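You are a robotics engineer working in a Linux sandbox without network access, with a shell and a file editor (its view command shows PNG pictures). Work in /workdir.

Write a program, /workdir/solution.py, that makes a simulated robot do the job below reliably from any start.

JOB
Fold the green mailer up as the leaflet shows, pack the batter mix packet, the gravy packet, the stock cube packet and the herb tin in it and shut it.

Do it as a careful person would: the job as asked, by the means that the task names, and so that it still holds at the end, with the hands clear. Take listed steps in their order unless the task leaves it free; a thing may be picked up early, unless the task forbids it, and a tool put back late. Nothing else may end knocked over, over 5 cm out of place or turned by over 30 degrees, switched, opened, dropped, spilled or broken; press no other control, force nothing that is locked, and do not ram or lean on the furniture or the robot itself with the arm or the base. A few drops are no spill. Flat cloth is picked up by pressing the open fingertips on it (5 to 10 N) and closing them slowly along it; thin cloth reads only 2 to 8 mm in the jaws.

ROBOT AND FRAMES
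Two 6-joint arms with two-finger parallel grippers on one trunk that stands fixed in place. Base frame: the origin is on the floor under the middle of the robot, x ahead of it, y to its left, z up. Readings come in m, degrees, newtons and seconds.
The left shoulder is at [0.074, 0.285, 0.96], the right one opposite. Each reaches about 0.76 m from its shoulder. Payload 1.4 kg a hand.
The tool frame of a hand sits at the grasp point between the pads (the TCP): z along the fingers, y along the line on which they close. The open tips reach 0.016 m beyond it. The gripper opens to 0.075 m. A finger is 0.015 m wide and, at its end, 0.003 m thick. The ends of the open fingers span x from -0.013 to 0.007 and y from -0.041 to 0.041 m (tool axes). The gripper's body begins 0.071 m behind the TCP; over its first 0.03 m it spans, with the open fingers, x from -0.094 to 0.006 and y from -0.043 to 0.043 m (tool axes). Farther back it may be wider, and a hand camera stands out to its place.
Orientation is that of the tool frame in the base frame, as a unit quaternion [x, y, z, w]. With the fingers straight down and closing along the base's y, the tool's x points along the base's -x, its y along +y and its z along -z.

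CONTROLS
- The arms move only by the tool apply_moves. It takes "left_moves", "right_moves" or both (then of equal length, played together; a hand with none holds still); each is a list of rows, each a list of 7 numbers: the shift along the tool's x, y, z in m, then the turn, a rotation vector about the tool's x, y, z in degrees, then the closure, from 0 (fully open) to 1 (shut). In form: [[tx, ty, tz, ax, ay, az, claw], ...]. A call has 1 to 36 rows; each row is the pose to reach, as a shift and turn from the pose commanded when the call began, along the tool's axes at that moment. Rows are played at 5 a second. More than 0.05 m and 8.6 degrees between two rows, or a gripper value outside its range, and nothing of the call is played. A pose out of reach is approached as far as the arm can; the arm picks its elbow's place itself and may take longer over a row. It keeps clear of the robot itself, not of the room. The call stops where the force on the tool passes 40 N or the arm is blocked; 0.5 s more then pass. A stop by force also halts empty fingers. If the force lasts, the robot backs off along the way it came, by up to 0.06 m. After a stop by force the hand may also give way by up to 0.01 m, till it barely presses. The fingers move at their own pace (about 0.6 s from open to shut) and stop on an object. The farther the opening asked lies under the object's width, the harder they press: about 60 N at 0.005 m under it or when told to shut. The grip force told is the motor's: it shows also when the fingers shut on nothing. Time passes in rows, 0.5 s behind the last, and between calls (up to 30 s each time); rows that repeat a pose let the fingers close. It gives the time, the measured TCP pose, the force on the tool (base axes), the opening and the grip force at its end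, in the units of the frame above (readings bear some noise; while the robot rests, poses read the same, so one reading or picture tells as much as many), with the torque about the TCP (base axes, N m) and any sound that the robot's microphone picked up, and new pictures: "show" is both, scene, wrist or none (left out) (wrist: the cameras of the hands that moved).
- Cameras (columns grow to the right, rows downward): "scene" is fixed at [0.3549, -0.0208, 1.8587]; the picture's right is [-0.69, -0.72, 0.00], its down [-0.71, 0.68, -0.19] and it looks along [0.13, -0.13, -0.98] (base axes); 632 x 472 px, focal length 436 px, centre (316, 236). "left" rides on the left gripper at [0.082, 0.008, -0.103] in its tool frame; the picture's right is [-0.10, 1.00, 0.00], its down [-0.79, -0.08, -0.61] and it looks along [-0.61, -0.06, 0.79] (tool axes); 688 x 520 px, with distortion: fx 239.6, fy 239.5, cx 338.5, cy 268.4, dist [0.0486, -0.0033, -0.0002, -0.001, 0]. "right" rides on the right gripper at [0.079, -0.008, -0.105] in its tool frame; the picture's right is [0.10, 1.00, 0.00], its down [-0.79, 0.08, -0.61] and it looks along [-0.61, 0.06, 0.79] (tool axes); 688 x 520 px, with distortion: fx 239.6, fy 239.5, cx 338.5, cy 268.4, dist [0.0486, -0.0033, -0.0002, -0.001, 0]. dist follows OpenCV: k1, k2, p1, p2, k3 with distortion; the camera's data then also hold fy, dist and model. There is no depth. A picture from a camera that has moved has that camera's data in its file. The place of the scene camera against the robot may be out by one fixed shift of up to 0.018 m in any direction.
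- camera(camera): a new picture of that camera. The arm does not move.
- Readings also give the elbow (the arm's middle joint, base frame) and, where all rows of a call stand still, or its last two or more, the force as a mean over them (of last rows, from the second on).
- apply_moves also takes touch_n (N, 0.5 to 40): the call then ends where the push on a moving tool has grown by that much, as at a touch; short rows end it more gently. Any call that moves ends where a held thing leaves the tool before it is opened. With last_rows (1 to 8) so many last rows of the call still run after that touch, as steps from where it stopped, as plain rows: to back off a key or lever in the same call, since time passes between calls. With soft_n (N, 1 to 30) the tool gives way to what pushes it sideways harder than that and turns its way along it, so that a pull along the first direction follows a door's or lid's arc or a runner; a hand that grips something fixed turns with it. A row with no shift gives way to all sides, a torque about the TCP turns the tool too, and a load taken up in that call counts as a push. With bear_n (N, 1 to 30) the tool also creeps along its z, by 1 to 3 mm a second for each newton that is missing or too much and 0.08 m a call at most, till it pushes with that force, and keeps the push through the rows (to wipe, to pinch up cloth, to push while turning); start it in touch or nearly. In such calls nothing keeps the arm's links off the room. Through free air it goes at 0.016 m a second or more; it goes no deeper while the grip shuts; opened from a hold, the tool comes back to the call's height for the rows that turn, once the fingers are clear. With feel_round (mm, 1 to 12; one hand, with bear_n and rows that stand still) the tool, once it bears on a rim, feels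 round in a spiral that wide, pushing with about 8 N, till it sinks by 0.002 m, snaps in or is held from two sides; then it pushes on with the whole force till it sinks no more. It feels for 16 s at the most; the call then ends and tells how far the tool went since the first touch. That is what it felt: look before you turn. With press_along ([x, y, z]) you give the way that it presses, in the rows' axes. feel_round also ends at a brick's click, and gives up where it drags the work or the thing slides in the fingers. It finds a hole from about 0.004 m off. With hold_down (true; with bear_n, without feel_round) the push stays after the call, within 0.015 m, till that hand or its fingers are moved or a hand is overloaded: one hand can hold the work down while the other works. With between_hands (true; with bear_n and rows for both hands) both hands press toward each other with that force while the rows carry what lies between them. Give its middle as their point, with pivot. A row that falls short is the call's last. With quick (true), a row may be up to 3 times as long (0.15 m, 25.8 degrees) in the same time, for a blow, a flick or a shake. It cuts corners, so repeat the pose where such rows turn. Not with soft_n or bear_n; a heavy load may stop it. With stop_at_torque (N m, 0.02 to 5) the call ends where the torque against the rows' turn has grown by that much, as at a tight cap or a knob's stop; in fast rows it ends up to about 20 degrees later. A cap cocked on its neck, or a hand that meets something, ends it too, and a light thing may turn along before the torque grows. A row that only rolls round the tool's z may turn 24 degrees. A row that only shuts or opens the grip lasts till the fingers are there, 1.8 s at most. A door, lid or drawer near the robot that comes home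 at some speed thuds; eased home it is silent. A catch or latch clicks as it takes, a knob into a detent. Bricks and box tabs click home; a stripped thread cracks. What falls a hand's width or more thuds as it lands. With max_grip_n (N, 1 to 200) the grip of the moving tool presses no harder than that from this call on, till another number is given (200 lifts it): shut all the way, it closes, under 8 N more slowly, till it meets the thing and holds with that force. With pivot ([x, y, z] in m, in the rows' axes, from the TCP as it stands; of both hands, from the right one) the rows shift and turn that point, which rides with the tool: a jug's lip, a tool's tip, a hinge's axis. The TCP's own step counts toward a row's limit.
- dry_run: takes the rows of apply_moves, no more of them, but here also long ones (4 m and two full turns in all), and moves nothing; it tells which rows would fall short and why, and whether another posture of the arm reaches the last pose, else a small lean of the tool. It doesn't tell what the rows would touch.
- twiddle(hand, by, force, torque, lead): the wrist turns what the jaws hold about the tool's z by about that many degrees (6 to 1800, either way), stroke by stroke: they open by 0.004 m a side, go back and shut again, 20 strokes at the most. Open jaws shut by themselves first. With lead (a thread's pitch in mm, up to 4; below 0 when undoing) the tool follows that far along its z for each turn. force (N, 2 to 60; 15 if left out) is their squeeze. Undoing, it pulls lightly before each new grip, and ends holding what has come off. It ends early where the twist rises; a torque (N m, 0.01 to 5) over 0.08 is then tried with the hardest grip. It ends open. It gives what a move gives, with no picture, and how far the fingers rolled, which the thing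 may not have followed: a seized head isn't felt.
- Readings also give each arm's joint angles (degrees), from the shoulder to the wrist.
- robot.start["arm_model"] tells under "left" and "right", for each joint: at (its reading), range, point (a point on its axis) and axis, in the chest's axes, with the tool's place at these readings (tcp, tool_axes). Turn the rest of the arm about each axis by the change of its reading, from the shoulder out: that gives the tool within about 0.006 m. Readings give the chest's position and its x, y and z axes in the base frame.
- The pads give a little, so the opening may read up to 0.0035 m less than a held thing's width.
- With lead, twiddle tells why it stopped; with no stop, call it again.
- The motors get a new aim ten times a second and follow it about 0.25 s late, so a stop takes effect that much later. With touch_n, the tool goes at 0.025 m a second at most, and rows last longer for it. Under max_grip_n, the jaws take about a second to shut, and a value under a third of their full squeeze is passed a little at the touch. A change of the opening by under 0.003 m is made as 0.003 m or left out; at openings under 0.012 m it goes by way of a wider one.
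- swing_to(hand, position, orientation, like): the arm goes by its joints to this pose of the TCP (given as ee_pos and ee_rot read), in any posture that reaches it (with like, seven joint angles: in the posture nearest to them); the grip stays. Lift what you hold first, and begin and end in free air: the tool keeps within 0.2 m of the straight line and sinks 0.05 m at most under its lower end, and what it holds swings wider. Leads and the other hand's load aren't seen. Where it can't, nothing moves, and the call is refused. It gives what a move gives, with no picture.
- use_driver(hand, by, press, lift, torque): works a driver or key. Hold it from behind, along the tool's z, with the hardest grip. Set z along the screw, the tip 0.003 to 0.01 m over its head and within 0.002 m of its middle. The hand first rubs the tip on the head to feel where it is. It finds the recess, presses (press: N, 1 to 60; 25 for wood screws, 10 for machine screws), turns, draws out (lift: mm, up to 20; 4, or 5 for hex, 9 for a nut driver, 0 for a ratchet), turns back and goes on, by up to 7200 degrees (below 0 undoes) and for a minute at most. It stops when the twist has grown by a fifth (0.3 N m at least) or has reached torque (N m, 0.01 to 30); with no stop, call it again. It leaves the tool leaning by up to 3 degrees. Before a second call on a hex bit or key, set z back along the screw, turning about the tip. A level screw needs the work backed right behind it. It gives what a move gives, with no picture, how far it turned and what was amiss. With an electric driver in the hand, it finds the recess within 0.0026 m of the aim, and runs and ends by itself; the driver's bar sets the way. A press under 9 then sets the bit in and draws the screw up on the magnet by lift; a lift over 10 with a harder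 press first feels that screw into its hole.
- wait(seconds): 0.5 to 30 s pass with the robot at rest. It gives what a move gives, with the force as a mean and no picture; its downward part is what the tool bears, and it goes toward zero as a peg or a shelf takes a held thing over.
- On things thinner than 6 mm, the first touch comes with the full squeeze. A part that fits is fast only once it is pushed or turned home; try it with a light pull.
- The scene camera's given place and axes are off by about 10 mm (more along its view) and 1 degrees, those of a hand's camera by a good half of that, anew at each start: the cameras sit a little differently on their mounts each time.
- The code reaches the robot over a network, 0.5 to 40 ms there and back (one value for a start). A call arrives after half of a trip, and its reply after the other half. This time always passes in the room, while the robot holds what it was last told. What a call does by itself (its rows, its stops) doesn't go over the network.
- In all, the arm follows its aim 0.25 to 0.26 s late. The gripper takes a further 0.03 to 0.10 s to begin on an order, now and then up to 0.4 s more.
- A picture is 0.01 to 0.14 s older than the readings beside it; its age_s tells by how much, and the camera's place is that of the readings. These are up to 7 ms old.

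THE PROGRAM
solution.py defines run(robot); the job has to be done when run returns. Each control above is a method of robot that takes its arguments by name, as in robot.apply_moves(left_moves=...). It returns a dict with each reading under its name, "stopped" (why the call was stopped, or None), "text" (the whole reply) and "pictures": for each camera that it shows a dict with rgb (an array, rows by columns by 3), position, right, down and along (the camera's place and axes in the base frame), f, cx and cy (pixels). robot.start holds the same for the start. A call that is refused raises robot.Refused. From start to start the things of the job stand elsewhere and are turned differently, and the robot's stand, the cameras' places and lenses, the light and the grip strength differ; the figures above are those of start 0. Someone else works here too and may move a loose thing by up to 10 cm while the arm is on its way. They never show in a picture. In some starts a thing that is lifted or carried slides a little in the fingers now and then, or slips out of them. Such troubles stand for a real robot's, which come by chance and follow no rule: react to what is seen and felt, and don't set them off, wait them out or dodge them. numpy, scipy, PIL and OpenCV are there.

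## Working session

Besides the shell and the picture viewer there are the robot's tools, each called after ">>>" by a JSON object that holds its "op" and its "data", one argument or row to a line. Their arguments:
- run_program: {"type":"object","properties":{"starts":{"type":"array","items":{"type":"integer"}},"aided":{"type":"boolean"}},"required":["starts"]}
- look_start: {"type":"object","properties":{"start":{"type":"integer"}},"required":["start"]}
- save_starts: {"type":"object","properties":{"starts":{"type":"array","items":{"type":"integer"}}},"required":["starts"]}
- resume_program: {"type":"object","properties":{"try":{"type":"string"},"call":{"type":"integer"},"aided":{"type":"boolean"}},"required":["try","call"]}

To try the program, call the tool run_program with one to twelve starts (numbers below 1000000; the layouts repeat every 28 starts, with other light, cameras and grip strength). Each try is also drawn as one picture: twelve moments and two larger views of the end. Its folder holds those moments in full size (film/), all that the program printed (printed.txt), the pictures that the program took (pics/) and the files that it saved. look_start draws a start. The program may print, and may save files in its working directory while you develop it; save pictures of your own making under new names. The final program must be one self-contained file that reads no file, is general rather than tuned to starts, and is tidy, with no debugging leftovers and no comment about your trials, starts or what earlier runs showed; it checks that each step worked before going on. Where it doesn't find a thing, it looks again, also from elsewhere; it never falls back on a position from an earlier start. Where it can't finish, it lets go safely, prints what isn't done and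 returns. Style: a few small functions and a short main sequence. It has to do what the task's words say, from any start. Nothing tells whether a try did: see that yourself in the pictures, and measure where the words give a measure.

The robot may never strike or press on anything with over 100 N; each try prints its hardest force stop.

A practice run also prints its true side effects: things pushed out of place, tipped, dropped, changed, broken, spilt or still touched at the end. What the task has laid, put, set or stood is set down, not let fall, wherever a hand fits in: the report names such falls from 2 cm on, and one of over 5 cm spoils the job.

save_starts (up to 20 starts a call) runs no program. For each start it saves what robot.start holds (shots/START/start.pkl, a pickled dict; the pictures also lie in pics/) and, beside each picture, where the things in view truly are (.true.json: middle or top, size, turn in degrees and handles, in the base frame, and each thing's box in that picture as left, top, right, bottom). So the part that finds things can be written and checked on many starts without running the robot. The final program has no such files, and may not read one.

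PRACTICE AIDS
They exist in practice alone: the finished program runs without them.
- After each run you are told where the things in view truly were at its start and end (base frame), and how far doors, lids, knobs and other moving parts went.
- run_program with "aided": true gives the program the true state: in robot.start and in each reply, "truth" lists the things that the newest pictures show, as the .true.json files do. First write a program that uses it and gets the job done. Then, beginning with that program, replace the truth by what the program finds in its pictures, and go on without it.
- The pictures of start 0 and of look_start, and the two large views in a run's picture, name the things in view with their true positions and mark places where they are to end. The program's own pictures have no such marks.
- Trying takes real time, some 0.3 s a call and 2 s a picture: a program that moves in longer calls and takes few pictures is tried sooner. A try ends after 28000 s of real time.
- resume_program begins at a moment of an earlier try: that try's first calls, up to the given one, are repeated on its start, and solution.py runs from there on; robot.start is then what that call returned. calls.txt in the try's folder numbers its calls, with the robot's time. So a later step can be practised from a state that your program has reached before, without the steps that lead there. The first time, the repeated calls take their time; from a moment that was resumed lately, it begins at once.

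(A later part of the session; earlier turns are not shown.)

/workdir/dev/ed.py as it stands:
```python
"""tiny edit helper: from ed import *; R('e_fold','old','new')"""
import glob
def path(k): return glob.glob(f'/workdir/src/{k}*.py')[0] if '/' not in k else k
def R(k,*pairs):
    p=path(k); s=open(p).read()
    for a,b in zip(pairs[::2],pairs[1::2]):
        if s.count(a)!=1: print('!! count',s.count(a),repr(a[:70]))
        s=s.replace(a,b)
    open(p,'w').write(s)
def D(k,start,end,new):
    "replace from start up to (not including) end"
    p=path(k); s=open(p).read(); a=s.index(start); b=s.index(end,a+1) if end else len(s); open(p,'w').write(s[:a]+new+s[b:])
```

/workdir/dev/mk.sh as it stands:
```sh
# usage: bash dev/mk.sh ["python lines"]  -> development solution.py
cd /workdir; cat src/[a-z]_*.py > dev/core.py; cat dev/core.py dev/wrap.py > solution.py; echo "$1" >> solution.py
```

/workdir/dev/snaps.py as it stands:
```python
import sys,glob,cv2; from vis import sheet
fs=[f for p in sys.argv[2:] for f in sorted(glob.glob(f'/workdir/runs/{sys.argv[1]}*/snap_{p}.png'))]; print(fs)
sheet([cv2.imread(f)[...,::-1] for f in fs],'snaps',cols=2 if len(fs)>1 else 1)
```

>>> {"op": "resume_program", "data": {
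  "try": "101_start9",
  "call": 427,
  "aided": true
}}

```text
start 9: the program ran to its end; ended at 835 s after 167 calls; force stops 0; side effects: none; picture: runs/104_start9/film.png
truly, at the start (base frame, m): green mailer middle [0.304, 0.133, 0.741], turned -74.0 degrees; batter mix packet middle [0.22, -0.234, 0.755], turned 101.0 degrees; green mailer inside top [0.307, 0.134, 0.743], turned -74.0 degrees; gravy packet middle [0.293, -0.224, 0.754], turned 96.0 degrees; stock cube packet middle [0.366, -0.213, 0.753], turned 100.0 degrees; herb tin middle [0.44, -0.202, 0.754], turned 95.0 degrees; green mailer front wall middle [0.209, 0.105, 0.741], turned to 0.0 degrees (shut 90.0, open 0.0); green mailer right front ear middle [0.248, -0.024, 0.741], turned to -0.0 degrees (shut 90.0, open 0.0); green mailer right outer wall middle [0.343, -0.003, 0.741], turned to 0.0 degrees (shut 90.0, open 0.0); small steel tray middle [0.327, -0.219, 0.746], turned 98.0 degrees; green mailer right wall top middle [0.353, -0.037, 0.741], turned to 0.0 degrees (shut 90.0, open 0.0); green mailer back wall middle [0.399, 0.161, 0.741], turned to -0.0 degrees (shut 90.0, open 0.0); green mailer right inner wall middle [0.363, -0.071, 0.741], turned to 0.0 degrees (shut 90.0, open 0.0); green mailer right back ear middle [0.435, 0.031, 0.741], turned to 0.0 degrees (shut 90.0, open 0.0); green mailer left front ear middle [0.172, 0.234, 0.741], turned to -0.0 degrees (shut 90.0, open 0.0); green mailer left outer wall middle [0.264, 0.268, 0.741], turned to 0.0 degrees (shut 90.0, open 0.0)
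truly, at the end (base frame, m): green mailer middle [0.387, 0.195, 0.741], turned -89.0 degrees; batter mix packet middle [0.22, -0.234, 0.755], turned 101.0 degrees; green mailer inside top [0.391, 0.195, 0.743], turned -89.0 degrees; green mailer left lid wing middle [0.456, 0.317, 0.873], turned to -3.3 degrees (shut 90.0, open 0.0); green mailer left wall top middle [0.386, 0.3, 0.807], turned to 82.8 degrees (shut 90.0, open 0.0); green mailer right lid wing middle [0.453, 0.075, 0.873], turned to 9.6 degrees (shut 90.0, open 0.0); green mailer right wall top middle [0.388, 0.09, 0.807], turned to 82.4 degrees (shut 90.0, open 0.0); green mailer left outer wall middle [0.386, 0.304, 0.774], turned to 89.6 degrees (shut 90.0, open 0.0); green mailer right front ear middle [0.351, 0.09, 0.773], turned to 89.6 degrees (shut 90.0, open 0.0); green mailer left inner wall middle [0.386, 0.296, 0.775], turned to 96.5 degrees (shut 90.0, open 0.0); green mailer left front ear middle [0.348, 0.3, 0.773], turned to 89.6 degrees (shut 90.0, open 0.0); green mailer right outer wall middle [0.388, 0.086, 0.774], turned to 89.6 degrees (shut 90.0, open 0.0); green mailer right inner wall middle [0.388, 0.094, 0.775], turned to 96.9 degrees (shut 90.0, open 0.0); green mailer right back ear middle [0.424, 0.09, 0.773], turned to 89.6 degrees (shut 90.0, open 0.0); green mailer tuck flap middle [0.459, 0.196, 0.965], turned to -1.0 degrees (shut 90.0, open 0.0); green mailer lid middle [0.456, 0.196, 0.871], turned to -1.2 degrees (shut 90.0, open 0.0)
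truly, parts that move: green mailer front wall turns from 90 (shut) to 0 (open) degrees: 0 at the start, 0 to 91.2 on the way, 88.9 at the end; green mailer right front ear turns from 90 (shut) to 0 (open) degrees: -0 at the start, -0 to 90 on the way, 89.6 at the end; green mailer right outer wall turns from 90 (shut) to 0 (open) degrees: 0 at the start, 0 to 90.4 on the way, 89.6 at the end; green mailer right wall top turns from 90 (shut) to 0 (open) degrees: 0 at the start, 0 to 99.7 on the way, 82.4 at the end; green mailer back wall turns from 90 (shut) to 0 (open) degrees: -0 at the start, -0 to 89.9 on the way, 89.5 at the end; green mailer right inner wall turns from 90 (shut) to 0 (open) degrees: 0 at the start, 0 to 110.1 on the way, 96.9 at the end; green mailer right back ear turns from 90 (shut) to 0 (open) degrees: 0 at the start, 0 to 90 on the way, 89.6 at the end; green mailer left front ear turns from 90 (shut) to 0 (open) degrees: -0 at the start, -0 to 90 on the way, 89.6 at the end
== #594 fold_flaps right 2 t=834 real=477
```

```bash
cd /workdir; cut -c1-130 runs/104_start9/log.txt
```

```text
#428 squeeze_side r(94 -2 33) e(-9 8 5) F(2 0 1) g34 RI=49 
#429 grip r(98 -3 33) e(-5 7 5) F(5 0 3) g23 RT=97 RI=63
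#430 squeeze_side r(106 -4 35) e(3 6 5) F(7 0 3) g12 RT=71 RI=109 
#431 grip r(104 -6 33) e(1 4 3) F(3 -1 1) g19 RI=99
#433 squeeze_side r(103 -9 33) e(0 1 -3) F(-3 2 0) g19 RT=75 RI=93 
#434 grip r(103 -9 34) e(0 1 -2) F(-2 2 0) g16 RI=97
#435 grip r(106 -9 34) e(3 1 -2) F(-1 1 0) g9 RT=70 RI=110
   !#436 heard click, click
#436 squeeze_side r(107 -12 32) e(4 -2 2) F(7 -3 2) g12 RT=82 RI=98 
#437 grip r(107 -11 32) e(4 -1 2) F(0 0 0) g19
#439 squeeze_side r(103 -10 35) e(0 0 -1) F(-3 2 1) g19 
#440 grip r(106 -9 34) e(3 1 -2) F(-1 1 1) g9
#446 LOOK sr 0.80 at(378 182 -91) err(4 -8 -2) RO~91/90
#454 LOOK slr 0.82 at(380 181 -90) err(6 -9 -1) RFe~82/90 RBe~82/90
== #454 fold_side left 0 t=638 real=95
== #454 flatten_left_wing 0 t=638 real=95
#456 LOOK r 0.79 d(0 2 0) err(5 -9 -1)
#458 grip_front r(47 -70 40) e(2 -3 -1) F(0 0 1) g38 
#459 grip r(46 -70 40) e(1 -3 -1) F(0 0 1) g2 M+(0 -3 0 t0)
#460 grip_front r(48 -73 37) e(3 -6 -5) F(0 0 14) g2 
#462 LOOK l 0.98 d(-4 6 1) err(3 -13 -2)
#466 flatten_left_wing l(-140 101 148) e(-2 1 0) F(-1 -4 1) g0 B=85 Lid=-6 LW=-17 
#468 flatten_left_wing l(-174 6 168) e(-4 6 3) F(-1 2 1) g0 B=88 Lid=-1 LW=-3 
#471 LOOK sl 0.83 at(376 180 -90) err(6 -10 -1) LW~-4/-3 RFe~82/90 RBe~81/90
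== #471 crease_side left 0 t=662 real=142
#473 LOOK l 0.88 d(1 0 0) err(6 -10 -1)
#475 crease_side l(-263 -35 8) e(-1 0 -2) F(2 -2 0) g0 
#478 tip_up r(45 -43 83) e(1 0 1) F(3 -4 -1) g2 M+(0 8 -1 t19) 
#480 crease_side l(-226 -35 6) e(-5 0 -2) F(-4 1 -2) g0 M+(2 0 0 t18) 
#481 crease_side l(-218 -37 27) e(1 -2 2) F(-3 1 -1) g0 r(51 -64 38) e(6 0 -4) F(-2 2 12) g2 M+(2 0 0 t3) LO=13 LT=7 LI=6 
#488 crease_side l(-134 -6 107) e(0 3 0) F(-2 1 -1) g30 LO=78 
#489 crease_side l(-250 -27 128) e(0 3 -2) F(1 0 -2) g0 LT=1 LI=1 
#492 LOOK sl 0.81 at(384 173 -91) err(5 -12 -1) LO~38/38 RFe~82/90 RBe~82/90 LO=38
== #492 before roll_side t=690 real=208
#494 LOOK l 0.78 d(0 0 0) err(6 -12 -1)
     #495 l(-253 -35 50) e(0 0 -1) F(1 -1 1) g0
#495 roll_side l(-253 -35 50) e(0 0 -1) F(1 -1 1) g0 
     #496 l(-236 -40 45) e(1 -5 -3) F(-3 2 -1) g0
     #497 l(-222 -35 48) e(-1 0 1) F(-2 2 0) g0
     #498 l(-207 -34 55) e(2 1 2) F(-1 1 -1) g0
     #499 l(-196 -35 70) e(3 0 2) F(-2 2 -1) g0 LO=42
     #500 l(-182 -34 86) e(6 -3 6) F(-1 1 0) g0 LO=51
     #501 l(-173 -26 93) e(4 1 2) F(-2 1 0) g0 LO=56
     #502 l(-163 -19 98) e(0 2 -1) F(-2 1 0) g10 LO=64
     #503 l(-149 -18 104) e(0 -2 -1) F(-2 0 0) g20 LO=74 LT=3
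     #504 l(-133 -12 106) e(1 -3 -1) F(-2 2 0) g29 LO=84
     #505 l(-116 -7 104) e(-1 2 -1) F(-3 2 0) g38 LBe=90 LO=90 LT=9 LI=8
     #506 l(-105 -7 98) e(-1 1 0) F(-4 0 2) g48 LT=23 LI=13
     #507 l(-97 -7 88) e(0 0 0) F(-1 -1 3) g56 LT=40
     #508 l(-92 -7 75) e(0 0 0) F(-1 -1 4) g62 LT=57
     #509 l(-93 -8 60) e(-2 0 -2) F(0 0 2) g65 LO=88 LT=79
     #510 l(-97 -8 50) e(-5 0 0) F(0 -1 4) g65 LO=86 LT=94
     #511 l(-98 -8 39) e(-1 2 2) F(-1 -1 3) g62 LT=89 LI=35
     #512 l(-105 -8 30) e(-2 3 1) F(2 0 4) g48 LO=89 LT=98 LI=50
#512 roll_side l(-105 -8 30) e(-2 3 1) F(2 0 4) g48 
#513 squeeze_side l(-97 -9 28) e(6 1 0) F(0 -1 2) g31 LI=55 
#514 grip l(-100 -9 28) e(3 1 0) F(-4 -2 3) g22 LT=92 LI=69
   !#515 heard click, click
#515 squeeze_side l(-108 -11 29) e(-5 -1 -1) F(-8 -2 2) g12 LT=80 LI=100 
#516 grip l(-106 -11 29) e(-3 -1 -1) F(-2 -2 1) g19
#518 squeeze_side l(-103 -8 36) e(0 2 0) F(0 1 -1) g19 
#519 grip l(-106 -8 37) e(-3 2 1) F(1 2 0) g9
#523 travel<stand_back l(-169 -12 166) e(1 -2 -4) F(2 -1 0) g0 M+(2 0 0 t1) 
#525 LOOK sl 0.88 at(385 173 -91) err(7 -11 -1) LO~94/90 RFe~82/90 RBe~82/90
#533 LOOK slr 0.85 at(384 173 -91) err(6 -11 -1) RFe~82/90 RBe~82/90
== #533 STEP fold the lid's wings t=742 real=318
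== #533 fold_flaps right 0 t=742 real=318
#535 LOOK l 0.79 d(1 0 0) err(6 -11 -1)
#537 grip_front l(-79 -64 43) e(1 3 1) F(0 0 1) g38 M+(-3 -1 -1 t0) LI=97 
#538 grip l(-79 -64 42) e(1 3 0) F(0 1 1) g2 M+(-2 5 1 t0)
#539 grip_front l(-80 -64 41) e(0 3 0) F(-1 2 9) g2 
#541 LOOK r 0.87 d(5 -2 -1) err(5 -10 -1)
#542 fold_flap r(135 97 139) e(1 -1 3) F(1 -1 1) g0 
#553 fold_flap r(58 66 138) e(1 -1 -2) F(2 -2 -1) g0 RW=11 
#555 fold_flap r(119 31 137) e(3 8 2) F(2 -1 -1) g0 
#556 fold_flap r(149 9 197) e(2 1 -5) F(0 -1 -2) g0 B=90 
#564 LOOK slr 0.83 at(389 179 -91) err(6 -11 -1) RFe~82/90 RW~12/11
== #564 fold_flaps right 1 t=788 real=396
#566 LOOK l 0.76 d(0 0 0) err(6 -11 -1)
#568 grip_front l(-79 -65 43) e(1 2 1) F(0 0 1) g38 M+(-3 0 -1 t0) LT=83 
#569 grip l(-79 -66 42) e(1 2 0) F(-1 0 1) g2 M+(-2 4 1 t0)
#570 grip_front l(-80 -66 41) e(0 1 0) F(-1 -1 12) g2 
#572 LOOK r 0.87 d(4 -1 -1) err(5 -10 -1)
#573 fold_flap r(139 87 136) e(0 -4 0) F(0 -1 1) g0 
#583 fold_flap r(59 69 136) e(3 0 -3) F(3 -3 -1) g0 Lid=-3 
#585 fold_flap r(119 29 133) e(3 6 -2) F(1 -1 -1) g0 
#586 fold_flap r(145 8 198) e(-2 0 -4) F(0 0 -1) g0 
#589 withdraw<fold_flaps l(-75 -62 114) e(0 7 -2) F(0 0 0) g30 Lid=-1 
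#594 LOOK slr 0.81 at(394 184 -90) err(7 -11 -1) RFe~80/90 RW~11/10
== #594 fold_flaps right 2 t=834 real=477
```

```bash
cd /workdir; sed -n '329,340p' dev/ops.py; grep -lE "RW=1[0-9][0-9]" runs/0*/log.txt; grep -E "RW=|LW=" runs/081_start21/log.txt | sed -E 's/ (L|R)(Fe|Be|O|T|I)=[-0-9.]+//g; s/ r\([-0-9 ]+\) F/ F/g' | cut -c1-170 | head -30
```

```text
def wing(b,s,W1=155,d=45,u=70,back=18):
    n='RL'[s<0]+'W'; h='left' if s<0 else 'right'; W=[]
    o0,o1=((110,15,38),(140,80,42)) if s<0 else ((90,180,42),(55,115,42))
    for a in np.linspace(-25,W1,13):
        L=np.interp(a,[0,25,90,W1],[0,6,0,-back])
        W.append((onp(n,s*(96.5+d),131+u,-5,{'B':89,'Lid':L,n:a}),slerp(lean(*o0),lean(*o1),max(0,a-30)/(W1-30)),1))
    b.use(h,0); P,R,_=W[0]; goto(b,h,P+[s*55,-60,20],R,1)
    b.mv('pre',step=20,**{h:[(P+[s*45,0,15],None,None),W[0]]})
    for a,c in((1,4),(4,6),(6,9),(9,11),(11,13)): b.mv(f'wing{c}',step=12,turn=8,track=2,hold=0,**{h:W[a:c]})
    b.both('wm%d'%s)
    b.mv('back',step=20,turn=8,hold=0,**{h:W[-2:6:-1]+[(W[7][0]+[s*50,-20,20],None,None)]})
RB=lean(170,60,18); RA=lean(90,180,28)
runs/082_start21/log.txt
runs/088_start21/log.txt
#466 goto | r(80 -66.4 126.2) e(2 0 -5) F(-1 2 0) g37 | M(0 0 1 y-0 t0) F=90 LW=-3.4  
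#469 down | r(71 -63.3 46.6) e(-7 3 5) F(-1 0 2) g37 | M(0 0 1 y-0 t0) F=90 B=89.4 LW=-3.4  
#470 close | r(71 -64.3 44.5) e(-7 2 3) F(0 0 3) g3 | M(2 3 2 y1 t0) F=90 B=89.5 LW=-3.4  
#471 set | r(74 -66.9 41.1) e(-4 0 0) F(-1 0 17) g3 | M(2 3 2 y1 t1) F=90 B=89.5 LW=-3.4  
#472 jump | l(-190 31.2 155.9) e(1 -1 0) F(1 -2 -1) g37 | M(2 3 2 y1 t1) F=89.9 B=89.5 LW=-3.4  
#473 goto | l(-189 30.2 157.3) e(1 -2 2) F(1 -3 -1) g0 | M(2 3 2 y1 t1) F=89.9 B=89.5 LW=-3.4  
#474 pre | l(-135 91.9 131.9) e(0 -1 -4) F(-2 3 -1) g0 | M(2 3 2 y1 t0) F=89.9 Lid=-0.6 LW=-2.5  
#477 wing4 | l(-142 54.5 135.5) e(-2 2 0) F(-1 2 -1) g0 | M(2 3 3 y1 t1) F=90.4 LW=17.9  
#479 wing6 | l(-133 33.7 138.3) e(-4 1 4) F(-3 3 1) g0 | M(2 2 3 y1 t1) F=90.4 LW=35.7  
#481 wing9 | l(-98 21.6 134.4) e(-1 -4 -3) F(-3 1 0) g0 | M(2 2 3 y1 t1) F=90.4 Lid=1 LW=89.8  
#483 wing11 | l(-73 37.7 139.5) e(2 -4 -3) F(-1 2 -1) g0 | M(3 3 2 y1 t0) F=89.5 Lid=-2.3 Tuck=-1.1 LW=125.6  
#485 wing13 | l(-55 64.5 138.3) e(3 -4 -2) F(-1 -1 0) g0 | M(3 4 2 y-0 t0) F=89.3 Lid=-6.5 Tuck=-1.1 LW=156.2  
#486 both | l(-56 66.1 139.1) e(2 -2 -1) F(-2 -2 1) g0 | r(74 -66.7 41.1) e(-4 0 0) F(-2 0 14) g3 | M(3 4 2 y-0 t0) F=89.3 Lid=-6.6 Tuck=-1.1 LW=156.2  
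#487 back | l(-160 5.8 152.4) e(-1 1 -4) F(0 1 -1) g0 | M(3 4 2 y-0 t0) F=89.3 B=89 LW=83.9  
#488 both | l(-158 2.4 152.7) e(1 -2 -3) F(-1 2 -1) g0 | r(74 -66.7 41.1) e(-4 0 0) F(-1 -1 15) g3 | M(3 4 2 y-0 t0) F=89.3 LW=83.9  
#489 unload | r(72 -64.2 44.4) e(-6 2 3) F(2 -2 8) g3 | M(3 4 2 y-0 t0) F=89.3 LW=83.9  
#490 open | r(70 -64.3 45.4) e(0 0 0) F(0 0 -1) g30 | M(3 4 1 y-0 t0) F=89.3 LW=83.9  
#491 up | r(84 -72.5 115.9) e(14 -8 -20) F(0 0 -1) g30 | M(7 2 1 y1 t0) F=89.3 LW=83.9  
#492  | r(215 -45.3 130.7) e(15 -5 -19) F(-1 2 1) g0 | M(7 2 1 y1 t0) LW=83.9  
#493 jump | l(-81 -64.0 129.6) e(-3 3 -2) F(0 2 0) g0 | M(0 0 1 y0 t0) F=89.3 LW=83.9  
#494 goto | l(-81 -62.5 130.1) e(-3 4 -1) F(0 2 -1) g38 | M(0 0 1 y0 t0) F=89.3 Lid=-1.3 LW=83.9  
#497 down | l(-74 -64.6 43.0) e(4 2 1) F(1 -1 4) g38 | M(-3 -2 2 y-1 t0) F=89.4 B=89.2 LW=83.8  
#498 close | l(-75 -65.9 40.7) e(3 1 -1) F(0 1 3) g2 | M(-5 2 2 y-1 t1) F=89.6 B=89.3 LW=83.8  
#499 set | l(-76 -65.8 40.2) e(2 1 -1) F(0 0 13) g2 | M(-5 2 2 y-1 t0) F=89.7 B=89.3 LW=83.8  
#500 goto | r(205 22.9 133.0) e(15 -10 -23) F(0 -2 0) g0 | M(-5 2 2 y-1 t0) F=89.7 LW=83.8  
#514 back | r(175 -0.2 140.3) e(16 -4 -16) F(-1 2 0) g0 | M(-6 2 2 y-1 t0) F=89.7 LW=83.8  
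#515 both | l(-76 -65.8 40.2) e(2 1 -1) F(0 -2 13) g2 | r(175 -1.7 139.8) e(16 -6 -16) F(-1 1 0) g0 | M(-6 2 2 y-1 t0) F=89.7 LW=83.8  
```

```bash
cd /workdir; grep -E " (pre|wing[0-9]+|back) " runs/082_start21/log.txt | sed -E 's/ (L|R)(Fe|Be|O|T|I)=[-0-9.]+//g; s/ r\([-0-9 ]+\) F/ F/g' | cut -c1-150 | head -16 | tail -8; sed -n '/#500 goto/,/#514/p' runs/081_start21/log.txt | sed -E 's/ (L|R)(Fe|Be|O|T|I)=[-0-9.]+//g; s/ r\([-0-9 ]+\) F/ F/g' | cut -c1-150;  bash dev/mk.sh "RESUME='/workdir/runs/104_start9/st/533.pkl'; STOP=r' [1]\$'; VERBOSE=('fold_flap',)
_p0=Rig.play
def _p1(s,o,g=None):
    _p0(s,o,g)
    if _D.tag=='fold_flap': snap(s,'w%d'%_D.n,('left','right'))
Rig.play=_p1"
```

```text
#502 pre | r(135 87.9 132.9) e(0 -4 -3) F(1 -3 -1) g0 | M(0 0 2 y-0 t0) F=89.7 LW=83.8  
#505 wing4 | r(144 56.6 136.9) e(4 6 2) F(0 4 0) g0 | M(0 0 3 y-0 t1) F=90.6 LW=83.8 RW=10  
#506 wing6 | r(131 32.3 137.3) e(3 0 3) F(0 3 1) g0 | M(0 0 3 y-0 t1) F=90.6 RW=38  
#508 wing9 | r(99 24.5 132.0) e(4 -2 -6) F(0 3 1) g0 | M(0 0 2 y-0 t1) F=90.3 RW=92.5  
#510 wing11 | r(70 38.9 144.4) e(-2 -5 2) F(4 -3 0) g0 | M(-2 3 2 y2 t0) F=89.5 Lid=-3 Tuck=-1.1 RW=124.5  
#512 wing13 | r(51 66.1 139.2) e(-5 -5 0) F(3 -3 0) g0 | M(-2 3 1 y2 t0) F=89.5 Lid=-6.1 Tuck=-1.1 RW=162.9  
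#514 back | r(155 7.0 156.7) e(-2 3 0) F(-1 2 0) g0 | M(-2 3 2 y2 t0) F=89.5 LW=83.8 RW=88  
#531 pre | l(-35 95.3 238.6) e(0 2 3) F(0 0 2) g0 | M(0 0 2 y0 t0) F=89.7 Lid=-1.1 Tuck=-1.1 LW=83.7 RW=88  
#500 goto | r(205 22.9 133.0) e(15 -10 -23) F(0 -2 0) g0 | M(-5 2 2 y-1 t0) F=89.7 LW=83.8  
#501 pre | r(149 80.6 114.2) e(14 -12 -21) F(2 -3 0) g0 | M(-5 2 2 y-1 t0) F=89.7  
#504 wing4 | r(148 36.0 117.5) e(8 -16 -18) F(-1 2 -1) g0 | M(-6 2 2 y-1 t0) F=89.7  
#506 wing6 | r(138 11.7 116.4) e(9 -21 -18) F(-1 2 0) g0 | M(-6 2 2 y-1 t0) F=89.7  
#508 wing9 | r(106 10.7 118.9) e(9 -15 -19) F(-2 1 0) g0 | M(-6 2 2 y-1 t0) F=89.7  
#510 wing11 | r(91 25.7 115.4) e(16 -16 -27) F(2 -1 -1) g0 | M(-6 2 2 y-1 t0) F=89.7  
#512 wing13 | r(79 45.2 103.6) e(21 -23 -36) F(2 -1 0) g0 | M(-6 2 2 y-1 t0) F=89.7  
#513 both | l(-76 -65.8 40.2) e(2 1 -1) F(0 -1 12) g2 | r(80 46.9 104.0) e(22 -21 -36) F(3 -2 0) g0 | M(-6 2 2 y-1 t0) F=89.7 Lid=-1  
#514 back | r(175 -0.2 140.3) e(16 -4 -16) F(-1 2 0) g0 | M(-6 2 2 y-1 t0) F=89.7 LW=83.8  
```

>>> {"op": "resume_program", "data": {
  "try": "104_start9",
  "call": 533,
  "aided": true
}}

```text
start 9: the program ran to its end; ended at 932 s after 204 calls; force stops 0; side effects: none; picture: runs/105_start9/film.png
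truly, at the start (base frame, m): green mailer middle [0.304, 0.133, 0.741], turned -74.0 degrees; batter mix packet middle [0.22, -0.234, 0.755], turned 101.0 degrees; green mailer inside top [0.307, 0.134, 0.743], turned -74.0 degrees; gravy packet middle [0.293, -0.224, 0.754], turned 96.0 degrees; stock cube packet middle [0.366, -0.213, 0.753], turned 100.0 degrees; herb tin middle [0.44, -0.202, 0.754], turned 95.0 degrees; green mailer front wall middle [0.209, 0.105, 0.741], turned to 0.0 degrees (shut 90.0, open 0.0); green mailer right front ear middle [0.248, -0.024, 0.741], turned to -0.0 degrees (shut 90.0, open 0.0); green mailer right outer wall middle [0.343, -0.003, 0.741], turned to 0.0 degrees (shut 90.0, open 0.0); small steel tray middle [0.327, -0.219, 0.746], turned 98.0 degrees; green mailer right wall top middle [0.353, -0.037, 0.741], turned to 0.0 degrees (shut 90.0, open 0.0); green mailer back wall middle [0.399, 0.161, 0.741], turned to -0.0 degrees (shut 90.0, open 0.0); green mailer right inner wall middle [0.363, -0.071, 0.741], turned to 0.0 degrees (shut 90.0, open 0.0); green mailer right back ear middle [0.435, 0.031, 0.741], turned to 0.0 degrees (shut 90.0, open 0.0); green mailer left front ear middle [0.172, 0.234, 0.741], turned to -0.0 degrees (shut 90.0, open 0.0); green mailer left outer wall middle [0.264, 0.268, 0.741], turned to 0.0 degrees (shut 90.0, open 0.0)
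truly, at the end (base frame, m): green mailer middle [0.387, 0.19, 0.741], turned -90.0 degrees; batter mix packet middle [0.22, -0.234, 0.755], turned 101.0 degrees; green mailer left lid wing middle [0.384, 0.286, 0.826], turned to 93.2 degrees (shut 90.0, open 0.0); green mailer left wall top middle [0.386, 0.296, 0.807], turned to 81.9 degrees (shut 90.0, open 0.0); green mailer right lid wing middle [0.384, 0.094, 0.826], turned to 92.6 degrees (shut 90.0, open 0.0); green mailer right wall top middle [0.387, 0.085, 0.807], turned to 82.4 degrees (shut 90.0, open 0.0); green mailer left outer wall middle [0.386, 0.299, 0.774], turned to 89.6 degrees (shut 90.0, open 0.0); green mailer left inner wall middle [0.386, 0.292, 0.775], turned to 97.4 degrees (shut 90.0, open 0.0); green mailer left front ear middle [0.35, 0.295, 0.772], turned to 89.6 degrees (shut 90.0, open 0.0); green mailer right outer wall middle [0.387, 0.082, 0.774], turned to 89.6 degrees (shut 90.0, open 0.0); green mailer tuck flap middle [0.321, 0.19, 0.872], turned to 60.5 degrees (shut 90.0, open 0.0); green mailer lid middle [0.4, 0.19, 0.845], turned to 52.4 degrees (shut 90.0, open 0.0); green mailer front wall middle [0.321, 0.19, 0.774], turned to 90.8 degrees (shut 90.0, open 0.0); green mailer back wall middle [0.452, 0.19, 0.774], turned to 91.1 degrees (shut 90.0, open 0.0); small steel tray middle [0.327, -0.219, 0.746], turned 98.0 degrees
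truly, parts that move: green mailer front wall turns from 90 (shut) to 0 (open) degrees: 0 at the start, 0 to 91.2 on the way, 90.8 at the end; green mailer right front ear turns from 90 (shut) to 0 (open) degrees: -0 at the start, -0 to 90 on the way, 89.6 at the end; green mailer right outer wall turns from 90 (shut) to 0 (open) degrees: 0 at the start, 0 to 90.4 on the way, 89.6 at the end; green mailer right wall top turns from 90 (shut) to 0 (open) degrees: 0 at the start, 0 to 99.7 on the way, 82.4 at the end; green mailer back wall turns from 90 (shut) to 0 (open) degrees: -0 at the start, -0 to 91.2 on the way, 91.1 at the end; green mailer right inner wall turns from 90 (shut) to 0 (open) degrees: 0 at the start, 0 to 110.1 on the way, 96.9 at the end; green mailer right back ear turns from 90 (shut) to 0 (open) degrees: 0 at the start, 0 to 90 on the way, 89.8 at the end; green mailer left front ear turns from 90 (shut) to 0 (open) degrees: -0 at the start, -0 to 90 on the way, 89.6 at the end
== #737 swing_lid_shut 1 t=932 real=712
```

```bash
cd /workdir; sed -E 's/ (L|R)(Fe|Be|O|T|I)=[-0-9.]+//g' runs/105_start9/log.txt | cut -c1-130 | tail -32
```

```text
     #646 r(65 -61 121) e(-8 4 4) F(-1 1 0) g31
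#651 LOOK slr 0.83 at(393 176 -91) err(7 -12 -1) LW~91/93 RFe~81/90 RBe~83/90
== #651 STEP fold the tuck flap and shut the lid t=828 real=538
== #651 swing_lid_shut 0 t=828 real=538
== #651 crease_tuck 0 t=828 real=538
#653 LOOK r 0.86 d(1 2 0) err(6 -11 -1)
#655 press_on<hold_right_wall r(104 24 78) e(-1 -1 0) F(1 0 0) g0 
#658 press_on<hold_right_wall r(105 24 67) e(0 -1 -1) F(2 0 4) g0 
#659 press_on<hold_right_wall r(107 22 61) e(2 -3 -7) F(1 -1 20) g0 
#661 LOOK l 0.75 d(-2 -2 0) err(6 -11 -2)
#665 crease_tuck l(11 66 212) e(1 2 3) F(1 2 1) g52 
#666 grip l(10 66 212) e(0 1 2) F(0 1 1) g2 Tk=8
#673 crease_tuck l(10 64 193) e(0 -3 -5) F(0 0 2) g2 Lid=-4 Tk=86 
#675 crease_tuck l(10 61 203) e(0 1 0) F(0 0 1) g2 Tk=59 
#678 withdraw<crease_tuck l(-7 16 251) e(0 7 11) F(1 1 1) g30 Lid=-1 Tk=47 
#685 LOOK slr 0.78 at(395 178 -91) err(8 -11 -1) Tk~47/47 LFe~82/90 RFe~80/90
#687 LOOK r 0.83 d(0 2 0) err(7 -11 -1)
#689 press_on<hold_right_wall r(106 25 79) e(1 0 1) F(0 1 1) g0 
#692 press_on<hold_right_wall r(106 24 66) e(1 -1 -2) F(1 0 5) g0 
#693 press_on<hold_right_wall r(108 22 61) e(3 -3 -7) F(2 -1 22) g0 
#694 travel<approach l(27 90 248) e(2 -4 -3) F(0 -2 -1) g64 IK!7
#695 LOOK l 0.84 d(-1 1 0) err(7 -11 -2)
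#697 swing_lid_shut l(25 82 225) e(0 1 3) F(-1 3 0) g64 
#704 swing_lid_shut l(25 83 174) e(0 11 2) F(-1 -3 3) g64 Tk=141 
#707 swing_lid_shut l(26 34 156) e(1 -11 -2) F(1 4 2) g37 B=91 Lid=6 Tk=134 
#715 swing_lid_shut l(24 -40 96) e(-1 -8 -5) F(-2 -2 2) g37 Lid=63 Tk=117 
#718 swing_lid_shut l(24 -43 76) e(-1 -5 -5) F(-1 -4 4) g37 Lid=76 
#723 swing_lid_shut l(25 -57 93) e(0 3 2) F(1 0 1) g72 Lid=70 Tk=76 
#728 swing_lid_shut l(24 -66 68) e(-1 0 1) F(-2 -1 13) g75 F=91 Lid=86 Tk=54 
#730 withdraw<swing_lid_shut l(26 -59 142) e(1 7 0) F(1 1 0) g75 Lid=52 Tk=60 
#737 LOOK slr 0.70 at(392 179 -91) err(5 -11 -1) Lid~52/52 Tk~63/60 RFe~82/90
== #737 swing_lid_shut 1 t=932 real=712
```

```bash
cd /workdir; sed -E 's/ (L|R)(Fe|Be|O|T|I)=[-0-9.]+//g; s/ (F|Tk|LW)=[-0-9.]+//g' runs/105_start9/log.txt | sed -n '7,36p' | paste - - | cut -c1-130; cd dev; python3 snaps.py 105 'w54[58]_left' 'w55[14]_left'
```

```text
     #542 r(138 91 132) e(3 -6 -5) F(2 -3 0) g0	SNAP w542 Lid=-0.6 RW=1.3
#544 fold_flap r(138 91 132) e(3 -6 -5) F(2 -3 0) g0 	     #545 r(143 75 134) e(2 0 -2) F(-1 4 2) g0
SNAP w545 Lid=0.8 RW=1.4	     #548 r(142 66 137) e(0 5 1) F(-1 3 0) g0 RW=5
SNAP w548 RW=5.1	     #551 r(141 52 136) e(1 7 2) F(-1 5 0) g0 M+(1 -1 0 t3) RW=11
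SNAP w551 RW=10.6	     #554 r(131 22 133) e(3 -6 -1) F(0 3 1) g0 M+(0 0 0 t4) Lid=8 RW=47
SNAP w554 Lid=6.7 RW=46.5	     #557 r(110 16 129) e(3 -5 -6) F(0 3 0) g0 M+(0 0 0 t4) Lid=5 RW=78
SNAP w557 Lid=4.6 RW=78.1	     #560 r(96 22 130) e(7 -5 -9) F(4 -2 -1) g0 Lid=1 RW=98
SNAP w560 Lid=0.4 RW=97.7	     #563 r(81 31 136) e(3 -4 -5) F(5 -2 -1) g0 Lid=-2 RW=118
SNAP w563 Lid=-2.3 RW=118.5	     #566 r(71 44 136) e(3 -3 -6) F(4 -2 -1) g0 M+(-1 2 1 t1) RW=132
SNAP w566 Lid=-2.7 RW=132.0	     #569 r(54 57 147) e(-6 -2 7) F(3 -2 0) g0 Lid=-6 RW=149
SNAP w569 Lid=-5.8 RW=149.4	     #572 r(52 64 141) e(-4 -3 2) F(3 -3 -1) g0 RW=157
SNAP w572 Lid=-5.8 RW=157.4	     #575 r(50 66 143) e(-6 -1 4) F(3 -4 0) g0 RW=160
SNAP w575 B=88.2 Lid=-5.8 RW=159.9	#577 fold_flap r(50 66 143) e(-6 -1 4) F(3 -4 0) g0 
     #579 r(120 29 136) e(4 7 2) F(1 -1 0) g0 Lid=-2 RW=93	SNAP w579 Lid=-1.5 RW=92.7
#581 fold_flap r(120 29 136) e(4 7 2) F(1 -1 0) g0 	     #582 r(149 8 196) e(1 1 -6) F(0 1 -1) g0
['/workdir/runs/105_start9/snap_w545_left.png', '/workdir/runs/105_start9/snap_w548_left.png', '/workdir/runs/105_start9/snap_w551_left.png', '/workdir/runs/105_start9/snap_w554_left.png']
```

View /workdir/view/snaps.png

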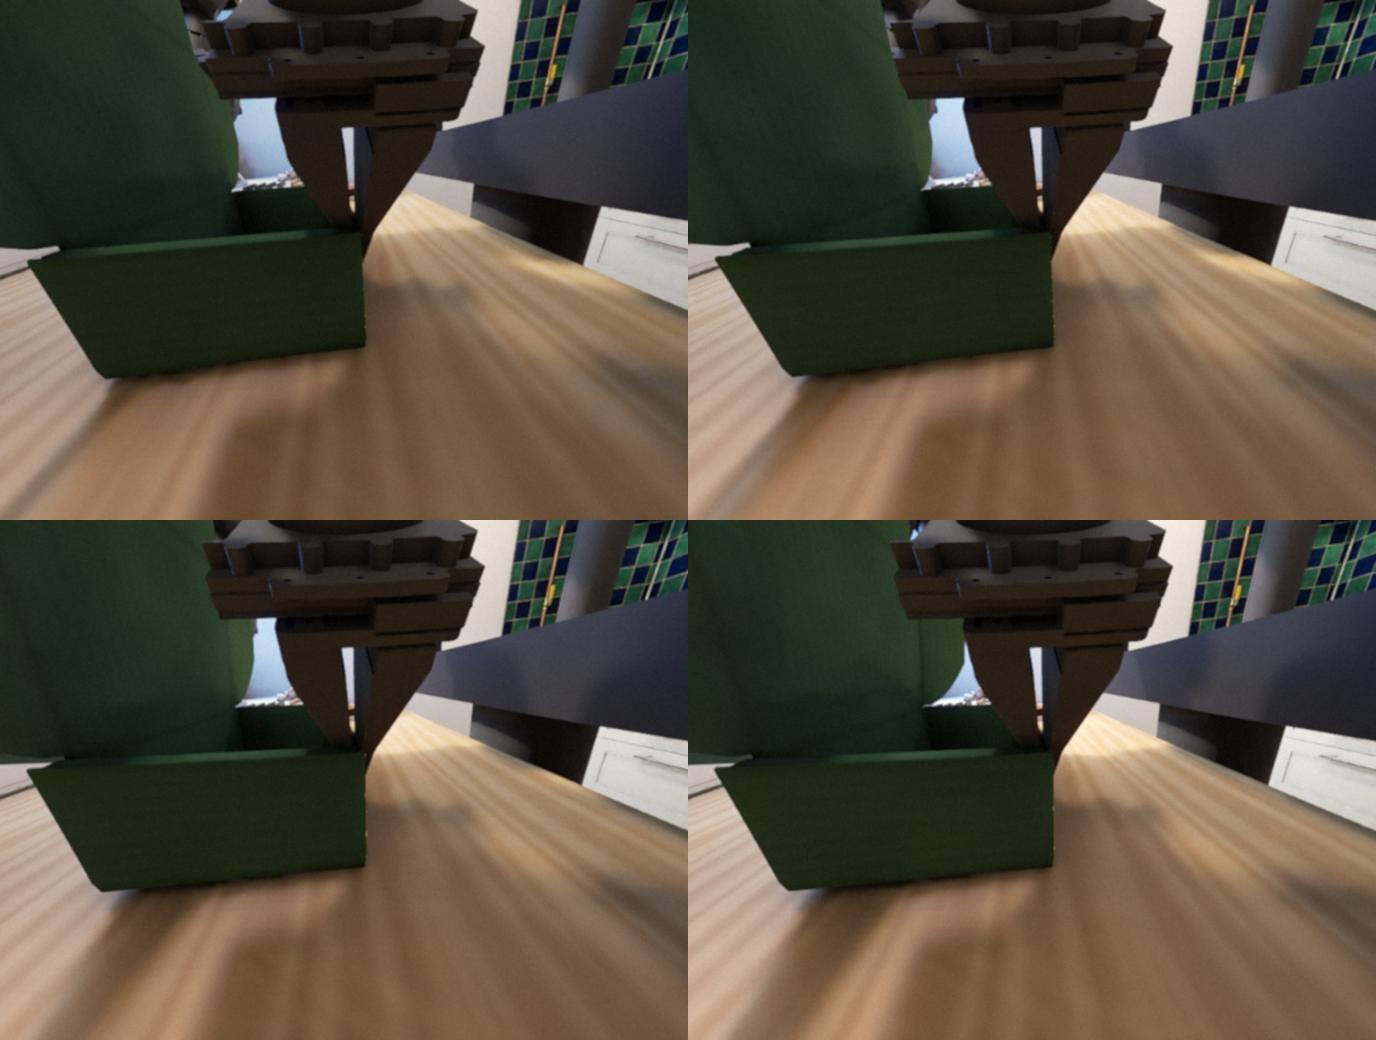

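```bash
cd /workdir; bash dev/mk.sh "RESUME='/workdir/runs/104_start9/st/533.pkl'; STOP=r' [1]\$|left'; VERBOSE=('fold_flap',)"; grep "#541" runs/105_start9/log.txt
```

```text
#541 LOOK r 0.87 d(5 -4 -3) err(3 -11 -1)
```

>>> {"op": "resume_program", "data": {
  "try": "104_start9",
  "call": 533,
  "aided": true
}}

```text
start 9: the program ran to its end; ended at 787 s after 31 calls; force stops 0; side effects: none; picture: runs/106_start9/film.png
truly, at the start (base frame, m): green mailer middle [0.304, 0.133, 0.741], turned -74.0 degrees; batter mix packet middle [0.22, -0.234, 0.755], turned 101.0 degrees; green mailer inside top [0.307, 0.134, 0.743], turned -74.0 degrees; gravy packet middle [0.293, -0.224, 0.754], turned 96.0 degrees; stock cube packet middle [0.366, -0.213, 0.753], turned 100.0 degrees; herb tin middle [0.44, -0.202, 0.754], turned 95.0 degrees; green mailer front wall middle [0.209, 0.105, 0.741], turned to 0.0 degrees (shut 90.0, open 0.0); green mailer right front ear middle [0.248, -0.024, 0.741], turned to -0.0 degrees (shut 90.0, open 0.0); green mailer right outer wall middle [0.343, -0.003, 0.741], turned to 0.0 degrees (shut 90.0, open 0.0); small steel tray middle [0.327, -0.219, 0.746], turned 98.0 degrees; green mailer right wall top middle [0.353, -0.037, 0.741], turned to 0.0 degrees (shut 90.0, open 0.0); green mailer back wall middle [0.399, 0.161, 0.741], turned to -0.0 degrees (shut 90.0, open 0.0); green mailer right inner wall middle [0.363, -0.071, 0.741], turned to 0.0 degrees (shut 90.0, open 0.0); green mailer right back ear middle [0.435, 0.031, 0.741], turned to 0.0 degrees (shut 90.0, open 0.0); green mailer left front ear middle [0.172, 0.234, 0.741], turned to -0.0 degrees (shut 90.0, open 0.0); green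 mailer left outer wall middle [0.264, 0.268, 0.741], turned to 0.0 degrees (shut 90.0, open 0.0)
truly, at the end (base frame, m): green mailer middle [0.385, 0.191, 0.741], turned -89.0 degrees; batter mix packet middle [0.22, -0.234, 0.755], turned 101.0 degrees; green mailer inside top [0.389, 0.191, 0.743], turned -89.0 degrees; green mailer left lid wing middle [0.454, 0.314, 0.873], turned to -3.3 degrees (shut 90.0, open 0.0); green mailer left wall top middle [0.383, 0.296, 0.807], turned to 82.0 degrees (shut 90.0, open 0.0); green mailer right wall top middle [0.387, 0.086, 0.807], turned to 82.4 degrees (shut 90.0, open 0.0); green mailer right lid wing middle [0.433, 0.097, 0.874], turned to 93.4 degrees (shut 90.0, open 0.0); green mailer left outer wall middle [0.382, 0.3, 0.774], turned to 89.6 degrees (shut 90.0, open 0.0); green mailer left inner wall middle [0.383, 0.292, 0.775], turned to 97.3 degrees (shut 90.0, open 0.0); green mailer right front ear middle [0.35, 0.085, 0.773], turned to 89.6 degrees (shut 90.0, open 0.0); green mailer left front ear middle [0.345, 0.295, 0.773], turned to 89.6 degrees (shut 90.0, open 0.0); green mailer right outer wall middle [0.387, 0.083, 0.774], turned to 89.6 degrees (shut 90.0, open 0.0); green mailer right inner wall middle [0.387, 0.09, 0.775], turned to 96.9 degrees (shut 90.0, open 0.0); green mailer right back ear middle [0.424, 0.087, 0.773], turned to 89.6 degrees (shut 90.0, open 0.0); green mailer tuck flap middle [0.459, 0.193, 0.965], turned to -1.0 degrees (shut 90.0, open 0.0); green mailer lid middle [0.455, 0.193, 0.871], turned to -1.3 degrees (shut 90.0, open 0.0)
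truly, parts that move: green mailer front wall turns from 90 (shut) to 0 (open) degrees: 0 at the start, 0 to 91.2 on the way, 88.9 at the end; green mailer right front ear turns from 90 (shut) to 0 (open) degrees: -0 at the start, -0 to 89.6 on the way, 89.6 at the end; green mailer right outer wall turns from 90 (shut) to 0 (open) degrees: 0 at the start, 0 to 89.6 on the way, 89.6 at the end; green mailer right wall top turns from 90 (shut) to 0 (open) degrees: 0 at the start, 0 to 82.4 on the way, 82.4 at the end; green mailer back wall turns from 90 (shut) to 0 (open) degrees: -0 at the start, -0 to 89.4 on the way, 89 at the end; green mailer right inner wall turns from 90 (shut) to 0 (open) degrees: 0 at the start, 0 to 96.9 on the way, 96.9 at the end; green mailer right back ear turns from 90 (shut) to 0 (open) degrees: 0 at the start, 0 to 89.6 on the way, 89.6 at the end; green mailer left front ear turns from 90 (shut) to 0 (open) degrees: -0 at the start, -0 to 89.6 on the way, 89.6 at the end
== #564 fold_flaps left 0 t=787 real=101
```

```bash
cd /workdir; cut -c1-130 runs/106_start9/log.txt | tail -22
```

```text
     #542 r(137 92 131) e(3 -6 -5) F(3 -3 0) g0
#542 fold_flap r(137 92 131) e(3 -6 -5) F(3 -3 0) g0 
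     #543 r(143 75 134) e(3 -1 -2) F(-1 3 0) g0
     #544 r(142 67 137) e(0 5 1) F(0 5 0) g0 RW=5
     #545 r(140 53 137) e(0 7 3) F(0 4 0) g0 M+(0 0 0 t3) F=91 RW=11
     #546 r(131 23 133) e(3 -6 -1) F(1 3 1) g0 M+(1 -1 0 t3) RW=46
     #547 r(110 17 129) e(3 -5 -6) F(0 2 0) g0 M+(0 0 0 t3) RW=78
     #548 r(96 22 132) e(6 -6 -7) F(2 -1 -1) g0 RW=98
     #549 r(80 32 135) e(2 -4 -6) F(4 -2 0) g0 Lid=-3 RW=119
     #550 r(67 43 139) e(-1 -4 -3) F(4 -3 0) g0 M+(-2 2 1 t0) F=88 RW=132
     #551 r(57 58 142) e(-3 -3 1) F(3 -3 0) g0 Lid=-6 RW=150
     #552 r(51 68 145) e(-6 1 6) F(3 -3 1) g0 RW=161
     #553 r(51 68 145) e(-6 1 6) F(3 -3 1) g0
#553 fold_flap r(51 68 145) e(-6 1 6) F(3 -3 1) g0 
     #555 r(120 30 136) e(4 6 1) F(2 -1 0) g0 RW=93
#555 fold_flap r(120 30 136) e(4 6 1) F(2 -1 0) g0 
     #556 r(148 9 196) e(1 1 -6) F(0 -1 -1) g0
#556 fold_flap r(148 9 196) e(1 1 -6) F(0 -1 -1) g0 
     #557 l(-73 -67 41) e(0 4 0) F(0 -1 8) g2
     #559 l(-74 -66 112) e(0 5 -4) F(0 0 -1) g30 Lid=-1
#564 LOOK slr 0.82 at(392 180 -90) err(7 -11 -1) RFe~80/90 RW~93/93
== #564 fold_flaps left 0 t=787 real=101
```

```bash
cd /workdir; sed -n '/== #252/,/== #322/p' runs/101_start9/log.txt | grep -E "fold_flap |LOOK s" | cut -c1-130; cd dev; python3 - <<'E'
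from ed import *
R('e',"(-141.5, 201)","(-136, 195)","(141.5, 201)","(136, 195)")
E
cd ..; bash dev/mk.sh "RESUME='/workdir/runs/105_start9/st/651.pkl'; STOP=r' [1]\$'; VERBOSE=('swing_lid',); mark('hold_right_wall')"
```

```text
#261 fold_flap r(133 -116 19) e(8 -5 -5) F(1 -1 0) g0 
#269 fold_flap r(71 -40 27) e(2 1 1) F(3 -1 1) g0 RFe=154 
#271 fold_flap r(126 -29 24) e(2 -1 -3) F(-2 1 -1) g0 RFe=90 
#272 fold_flap r(152 -28 95) e(1 0 -4) F(-1 0 -1) g0 
#275 fold_flap r(129 105 20) e(3 -7 -4) F(2 -4 1) g0 
#283 fold_flap r(73 44 23) e(4 2 -2) F(3 -2 1) g0 B=76 RBe=145 
#285 fold_flap r(130 31 24) e(6 3 -2) F(2 -2 1) g0 RFe=71 RBe=83 
#286 fold_flap r(152 19 97) e(-4 5 3) F(-2 1 -1) g0 
#294 LOOK slr 0.93 at(378 179 -91) err(5 -8 -2) RFe~74/72 RBe~85/82
#303 fold_flap r(152 -47 22) e(6 -6 -4) F(2 -1 1) g0 
#311 fold_flap r(65 -40 28) e(-2 3 2) F(0 0 1) g0 RFe=155 
#313 fold_flap r(127 -29 23) e(3 -2 -4) F(-1 1 -1) g0 RFe=92 
#314 fold_flap r(152 -28 95) e(1 -1 -4) F(-1 0 -1) g0 
#322 LOOK slr 0.89 at(381 178 -91) err(5 -10 -1) RFe~94/92
```

>>> {"op": "resume_program", "data": {
  "try": "105_start9",
  "call": 651,
  "aided": true
}}

```text
start 9: the program ran to its end; ended at 932 s after 86 calls; force stops 0; side effects: none; picture: runs/107_start9/film.png
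truly, at the start (base frame, m): green mailer middle [0.304, 0.133, 0.741], turned -74.0 degrees; batter mix packet middle [0.22, -0.234, 0.755], turned 101.0 degrees; green mailer inside top [0.307, 0.134, 0.743], turned -74.0 degrees; gravy packet middle [0.293, -0.224, 0.754], turned 96.0 degrees; stock cube packet middle [0.366, -0.213, 0.753], turned 100.0 degrees; herb tin middle [0.44, -0.202, 0.754], turned 95.0 degrees; green mailer front wall middle [0.209, 0.105, 0.741], turned to 0.0 degrees (shut 90.0, open 0.0); green mailer right front ear middle [0.248, -0.024, 0.741], turned to -0.0 degrees (shut 90.0, open 0.0); green mailer right outer wall middle [0.343, -0.003, 0.741], turned to 0.0 degrees (shut 90.0, open 0.0); small steel tray middle [0.327, -0.219, 0.746], turned 98.0 degrees; green mailer right wall top middle [0.353, -0.037, 0.741], turned to 0.0 degrees (shut 90.0, open 0.0); green mailer back wall middle [0.399, 0.161, 0.741], turned to -0.0 degrees (shut 90.0, open 0.0); green mailer right inner wall middle [0.363, -0.071, 0.741], turned to 0.0 degrees (shut 90.0, open 0.0); green mailer right back ear middle [0.435, 0.031, 0.741], turned to 0.0 degrees (shut 90.0, open 0.0); green mailer left front ear middle [0.172, 0.234, 0.741], turned to -0.0 degrees (shut 90.0, open 0.0); green mailer left outer wall middle [0.264, 0.268, 0.741], turned to 0.0 degrees (shut 90.0, open 0.0)
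truly, at the end (base frame, m): green mailer middle [0.387, 0.19, 0.741], turned -90.0 degrees; batter mix packet middle [0.22, -0.234, 0.755], turned 101.0 degrees; green mailer left lid wing middle [0.385, 0.286, 0.826], turned to 93.2 degrees (shut 90.0, open 0.0); green mailer left wall top middle [0.387, 0.295, 0.807], turned to 81.9 degrees (shut 90.0, open 0.0); green mailer right lid wing middle [0.384, 0.094, 0.826], turned to 92.6 degrees (shut 90.0, open 0.0); green mailer right wall top middle [0.387, 0.085, 0.807], turned to 82.4 degrees (shut 90.0, open 0.0); green mailer left outer wall middle [0.387, 0.299, 0.774], turned to 89.6 degrees (shut 90.0, open 0.0); green mailer left inner wall middle [0.387, 0.291, 0.775], turned to 97.4 degrees (shut 90.0, open 0.0); green mailer right outer wall middle [0.387, 0.082, 0.774], turned to 89.6 degrees (shut 90.0, open 0.0); green mailer tuck flap middle [0.321, 0.19, 0.872], turned to 60.7 degrees (shut 90.0, open 0.0); green mailer lid middle [0.4, 0.19, 0.845], turned to 52.4 degrees (shut 90.0, open 0.0); green mailer front wall middle [0.321, 0.19, 0.774], turned to 90.9 degrees (shut 90.0, open 0.0); green mailer back wall middle [0.453, 0.19, 0.774], turned to 91.1 degrees (shut 90.0, open 0.0); small steel tray middle [0.327, -0.219, 0.746], turned 98.0 degrees
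truly, parts that move: green mailer front wall turns from 90 (shut) to 0 (open) degrees: 0 at the start, 0 to 91.2 on the way, 90.9 at the end; green mailer right front ear turns from 90 (shut) to 0 (open) degrees: -0 at the start, -0 to 90 on the way, 89.6 at the end; green mailer right outer wall turns from 90 (shut) to 0 (open) degrees: 0 at the start, 0 to 90.4 on the way, 89.6 at the end; green mailer right wall top turns from 90 (shut) to 0 (open) degrees: 0 at the start, 0 to 82.4 on the way, 82.4 at the end; green mailer back wall turns from 90 (shut) to 0 (open) degrees: -0 at the start, -0 to 91.2 on the way, 91.1 at the end; green mailer right inner wall turns from 90 (shut) to 0 (open) degrees: 0 at the start, 0 to 96.9 on the way, 96.9 at the end; green mailer right back ear turns from 90 (shut) to 0 (open) degrees: 0 at the start, 0 to 89.9 on the way, 89.9 at the end; green mailer left front ear turns from 90 (shut) to 0 (open) degrees: -0 at the start, -0 to 89.6 on the way, 89.6 at the end
== #737 swing_lid_shut 1 t=931 real=350
```

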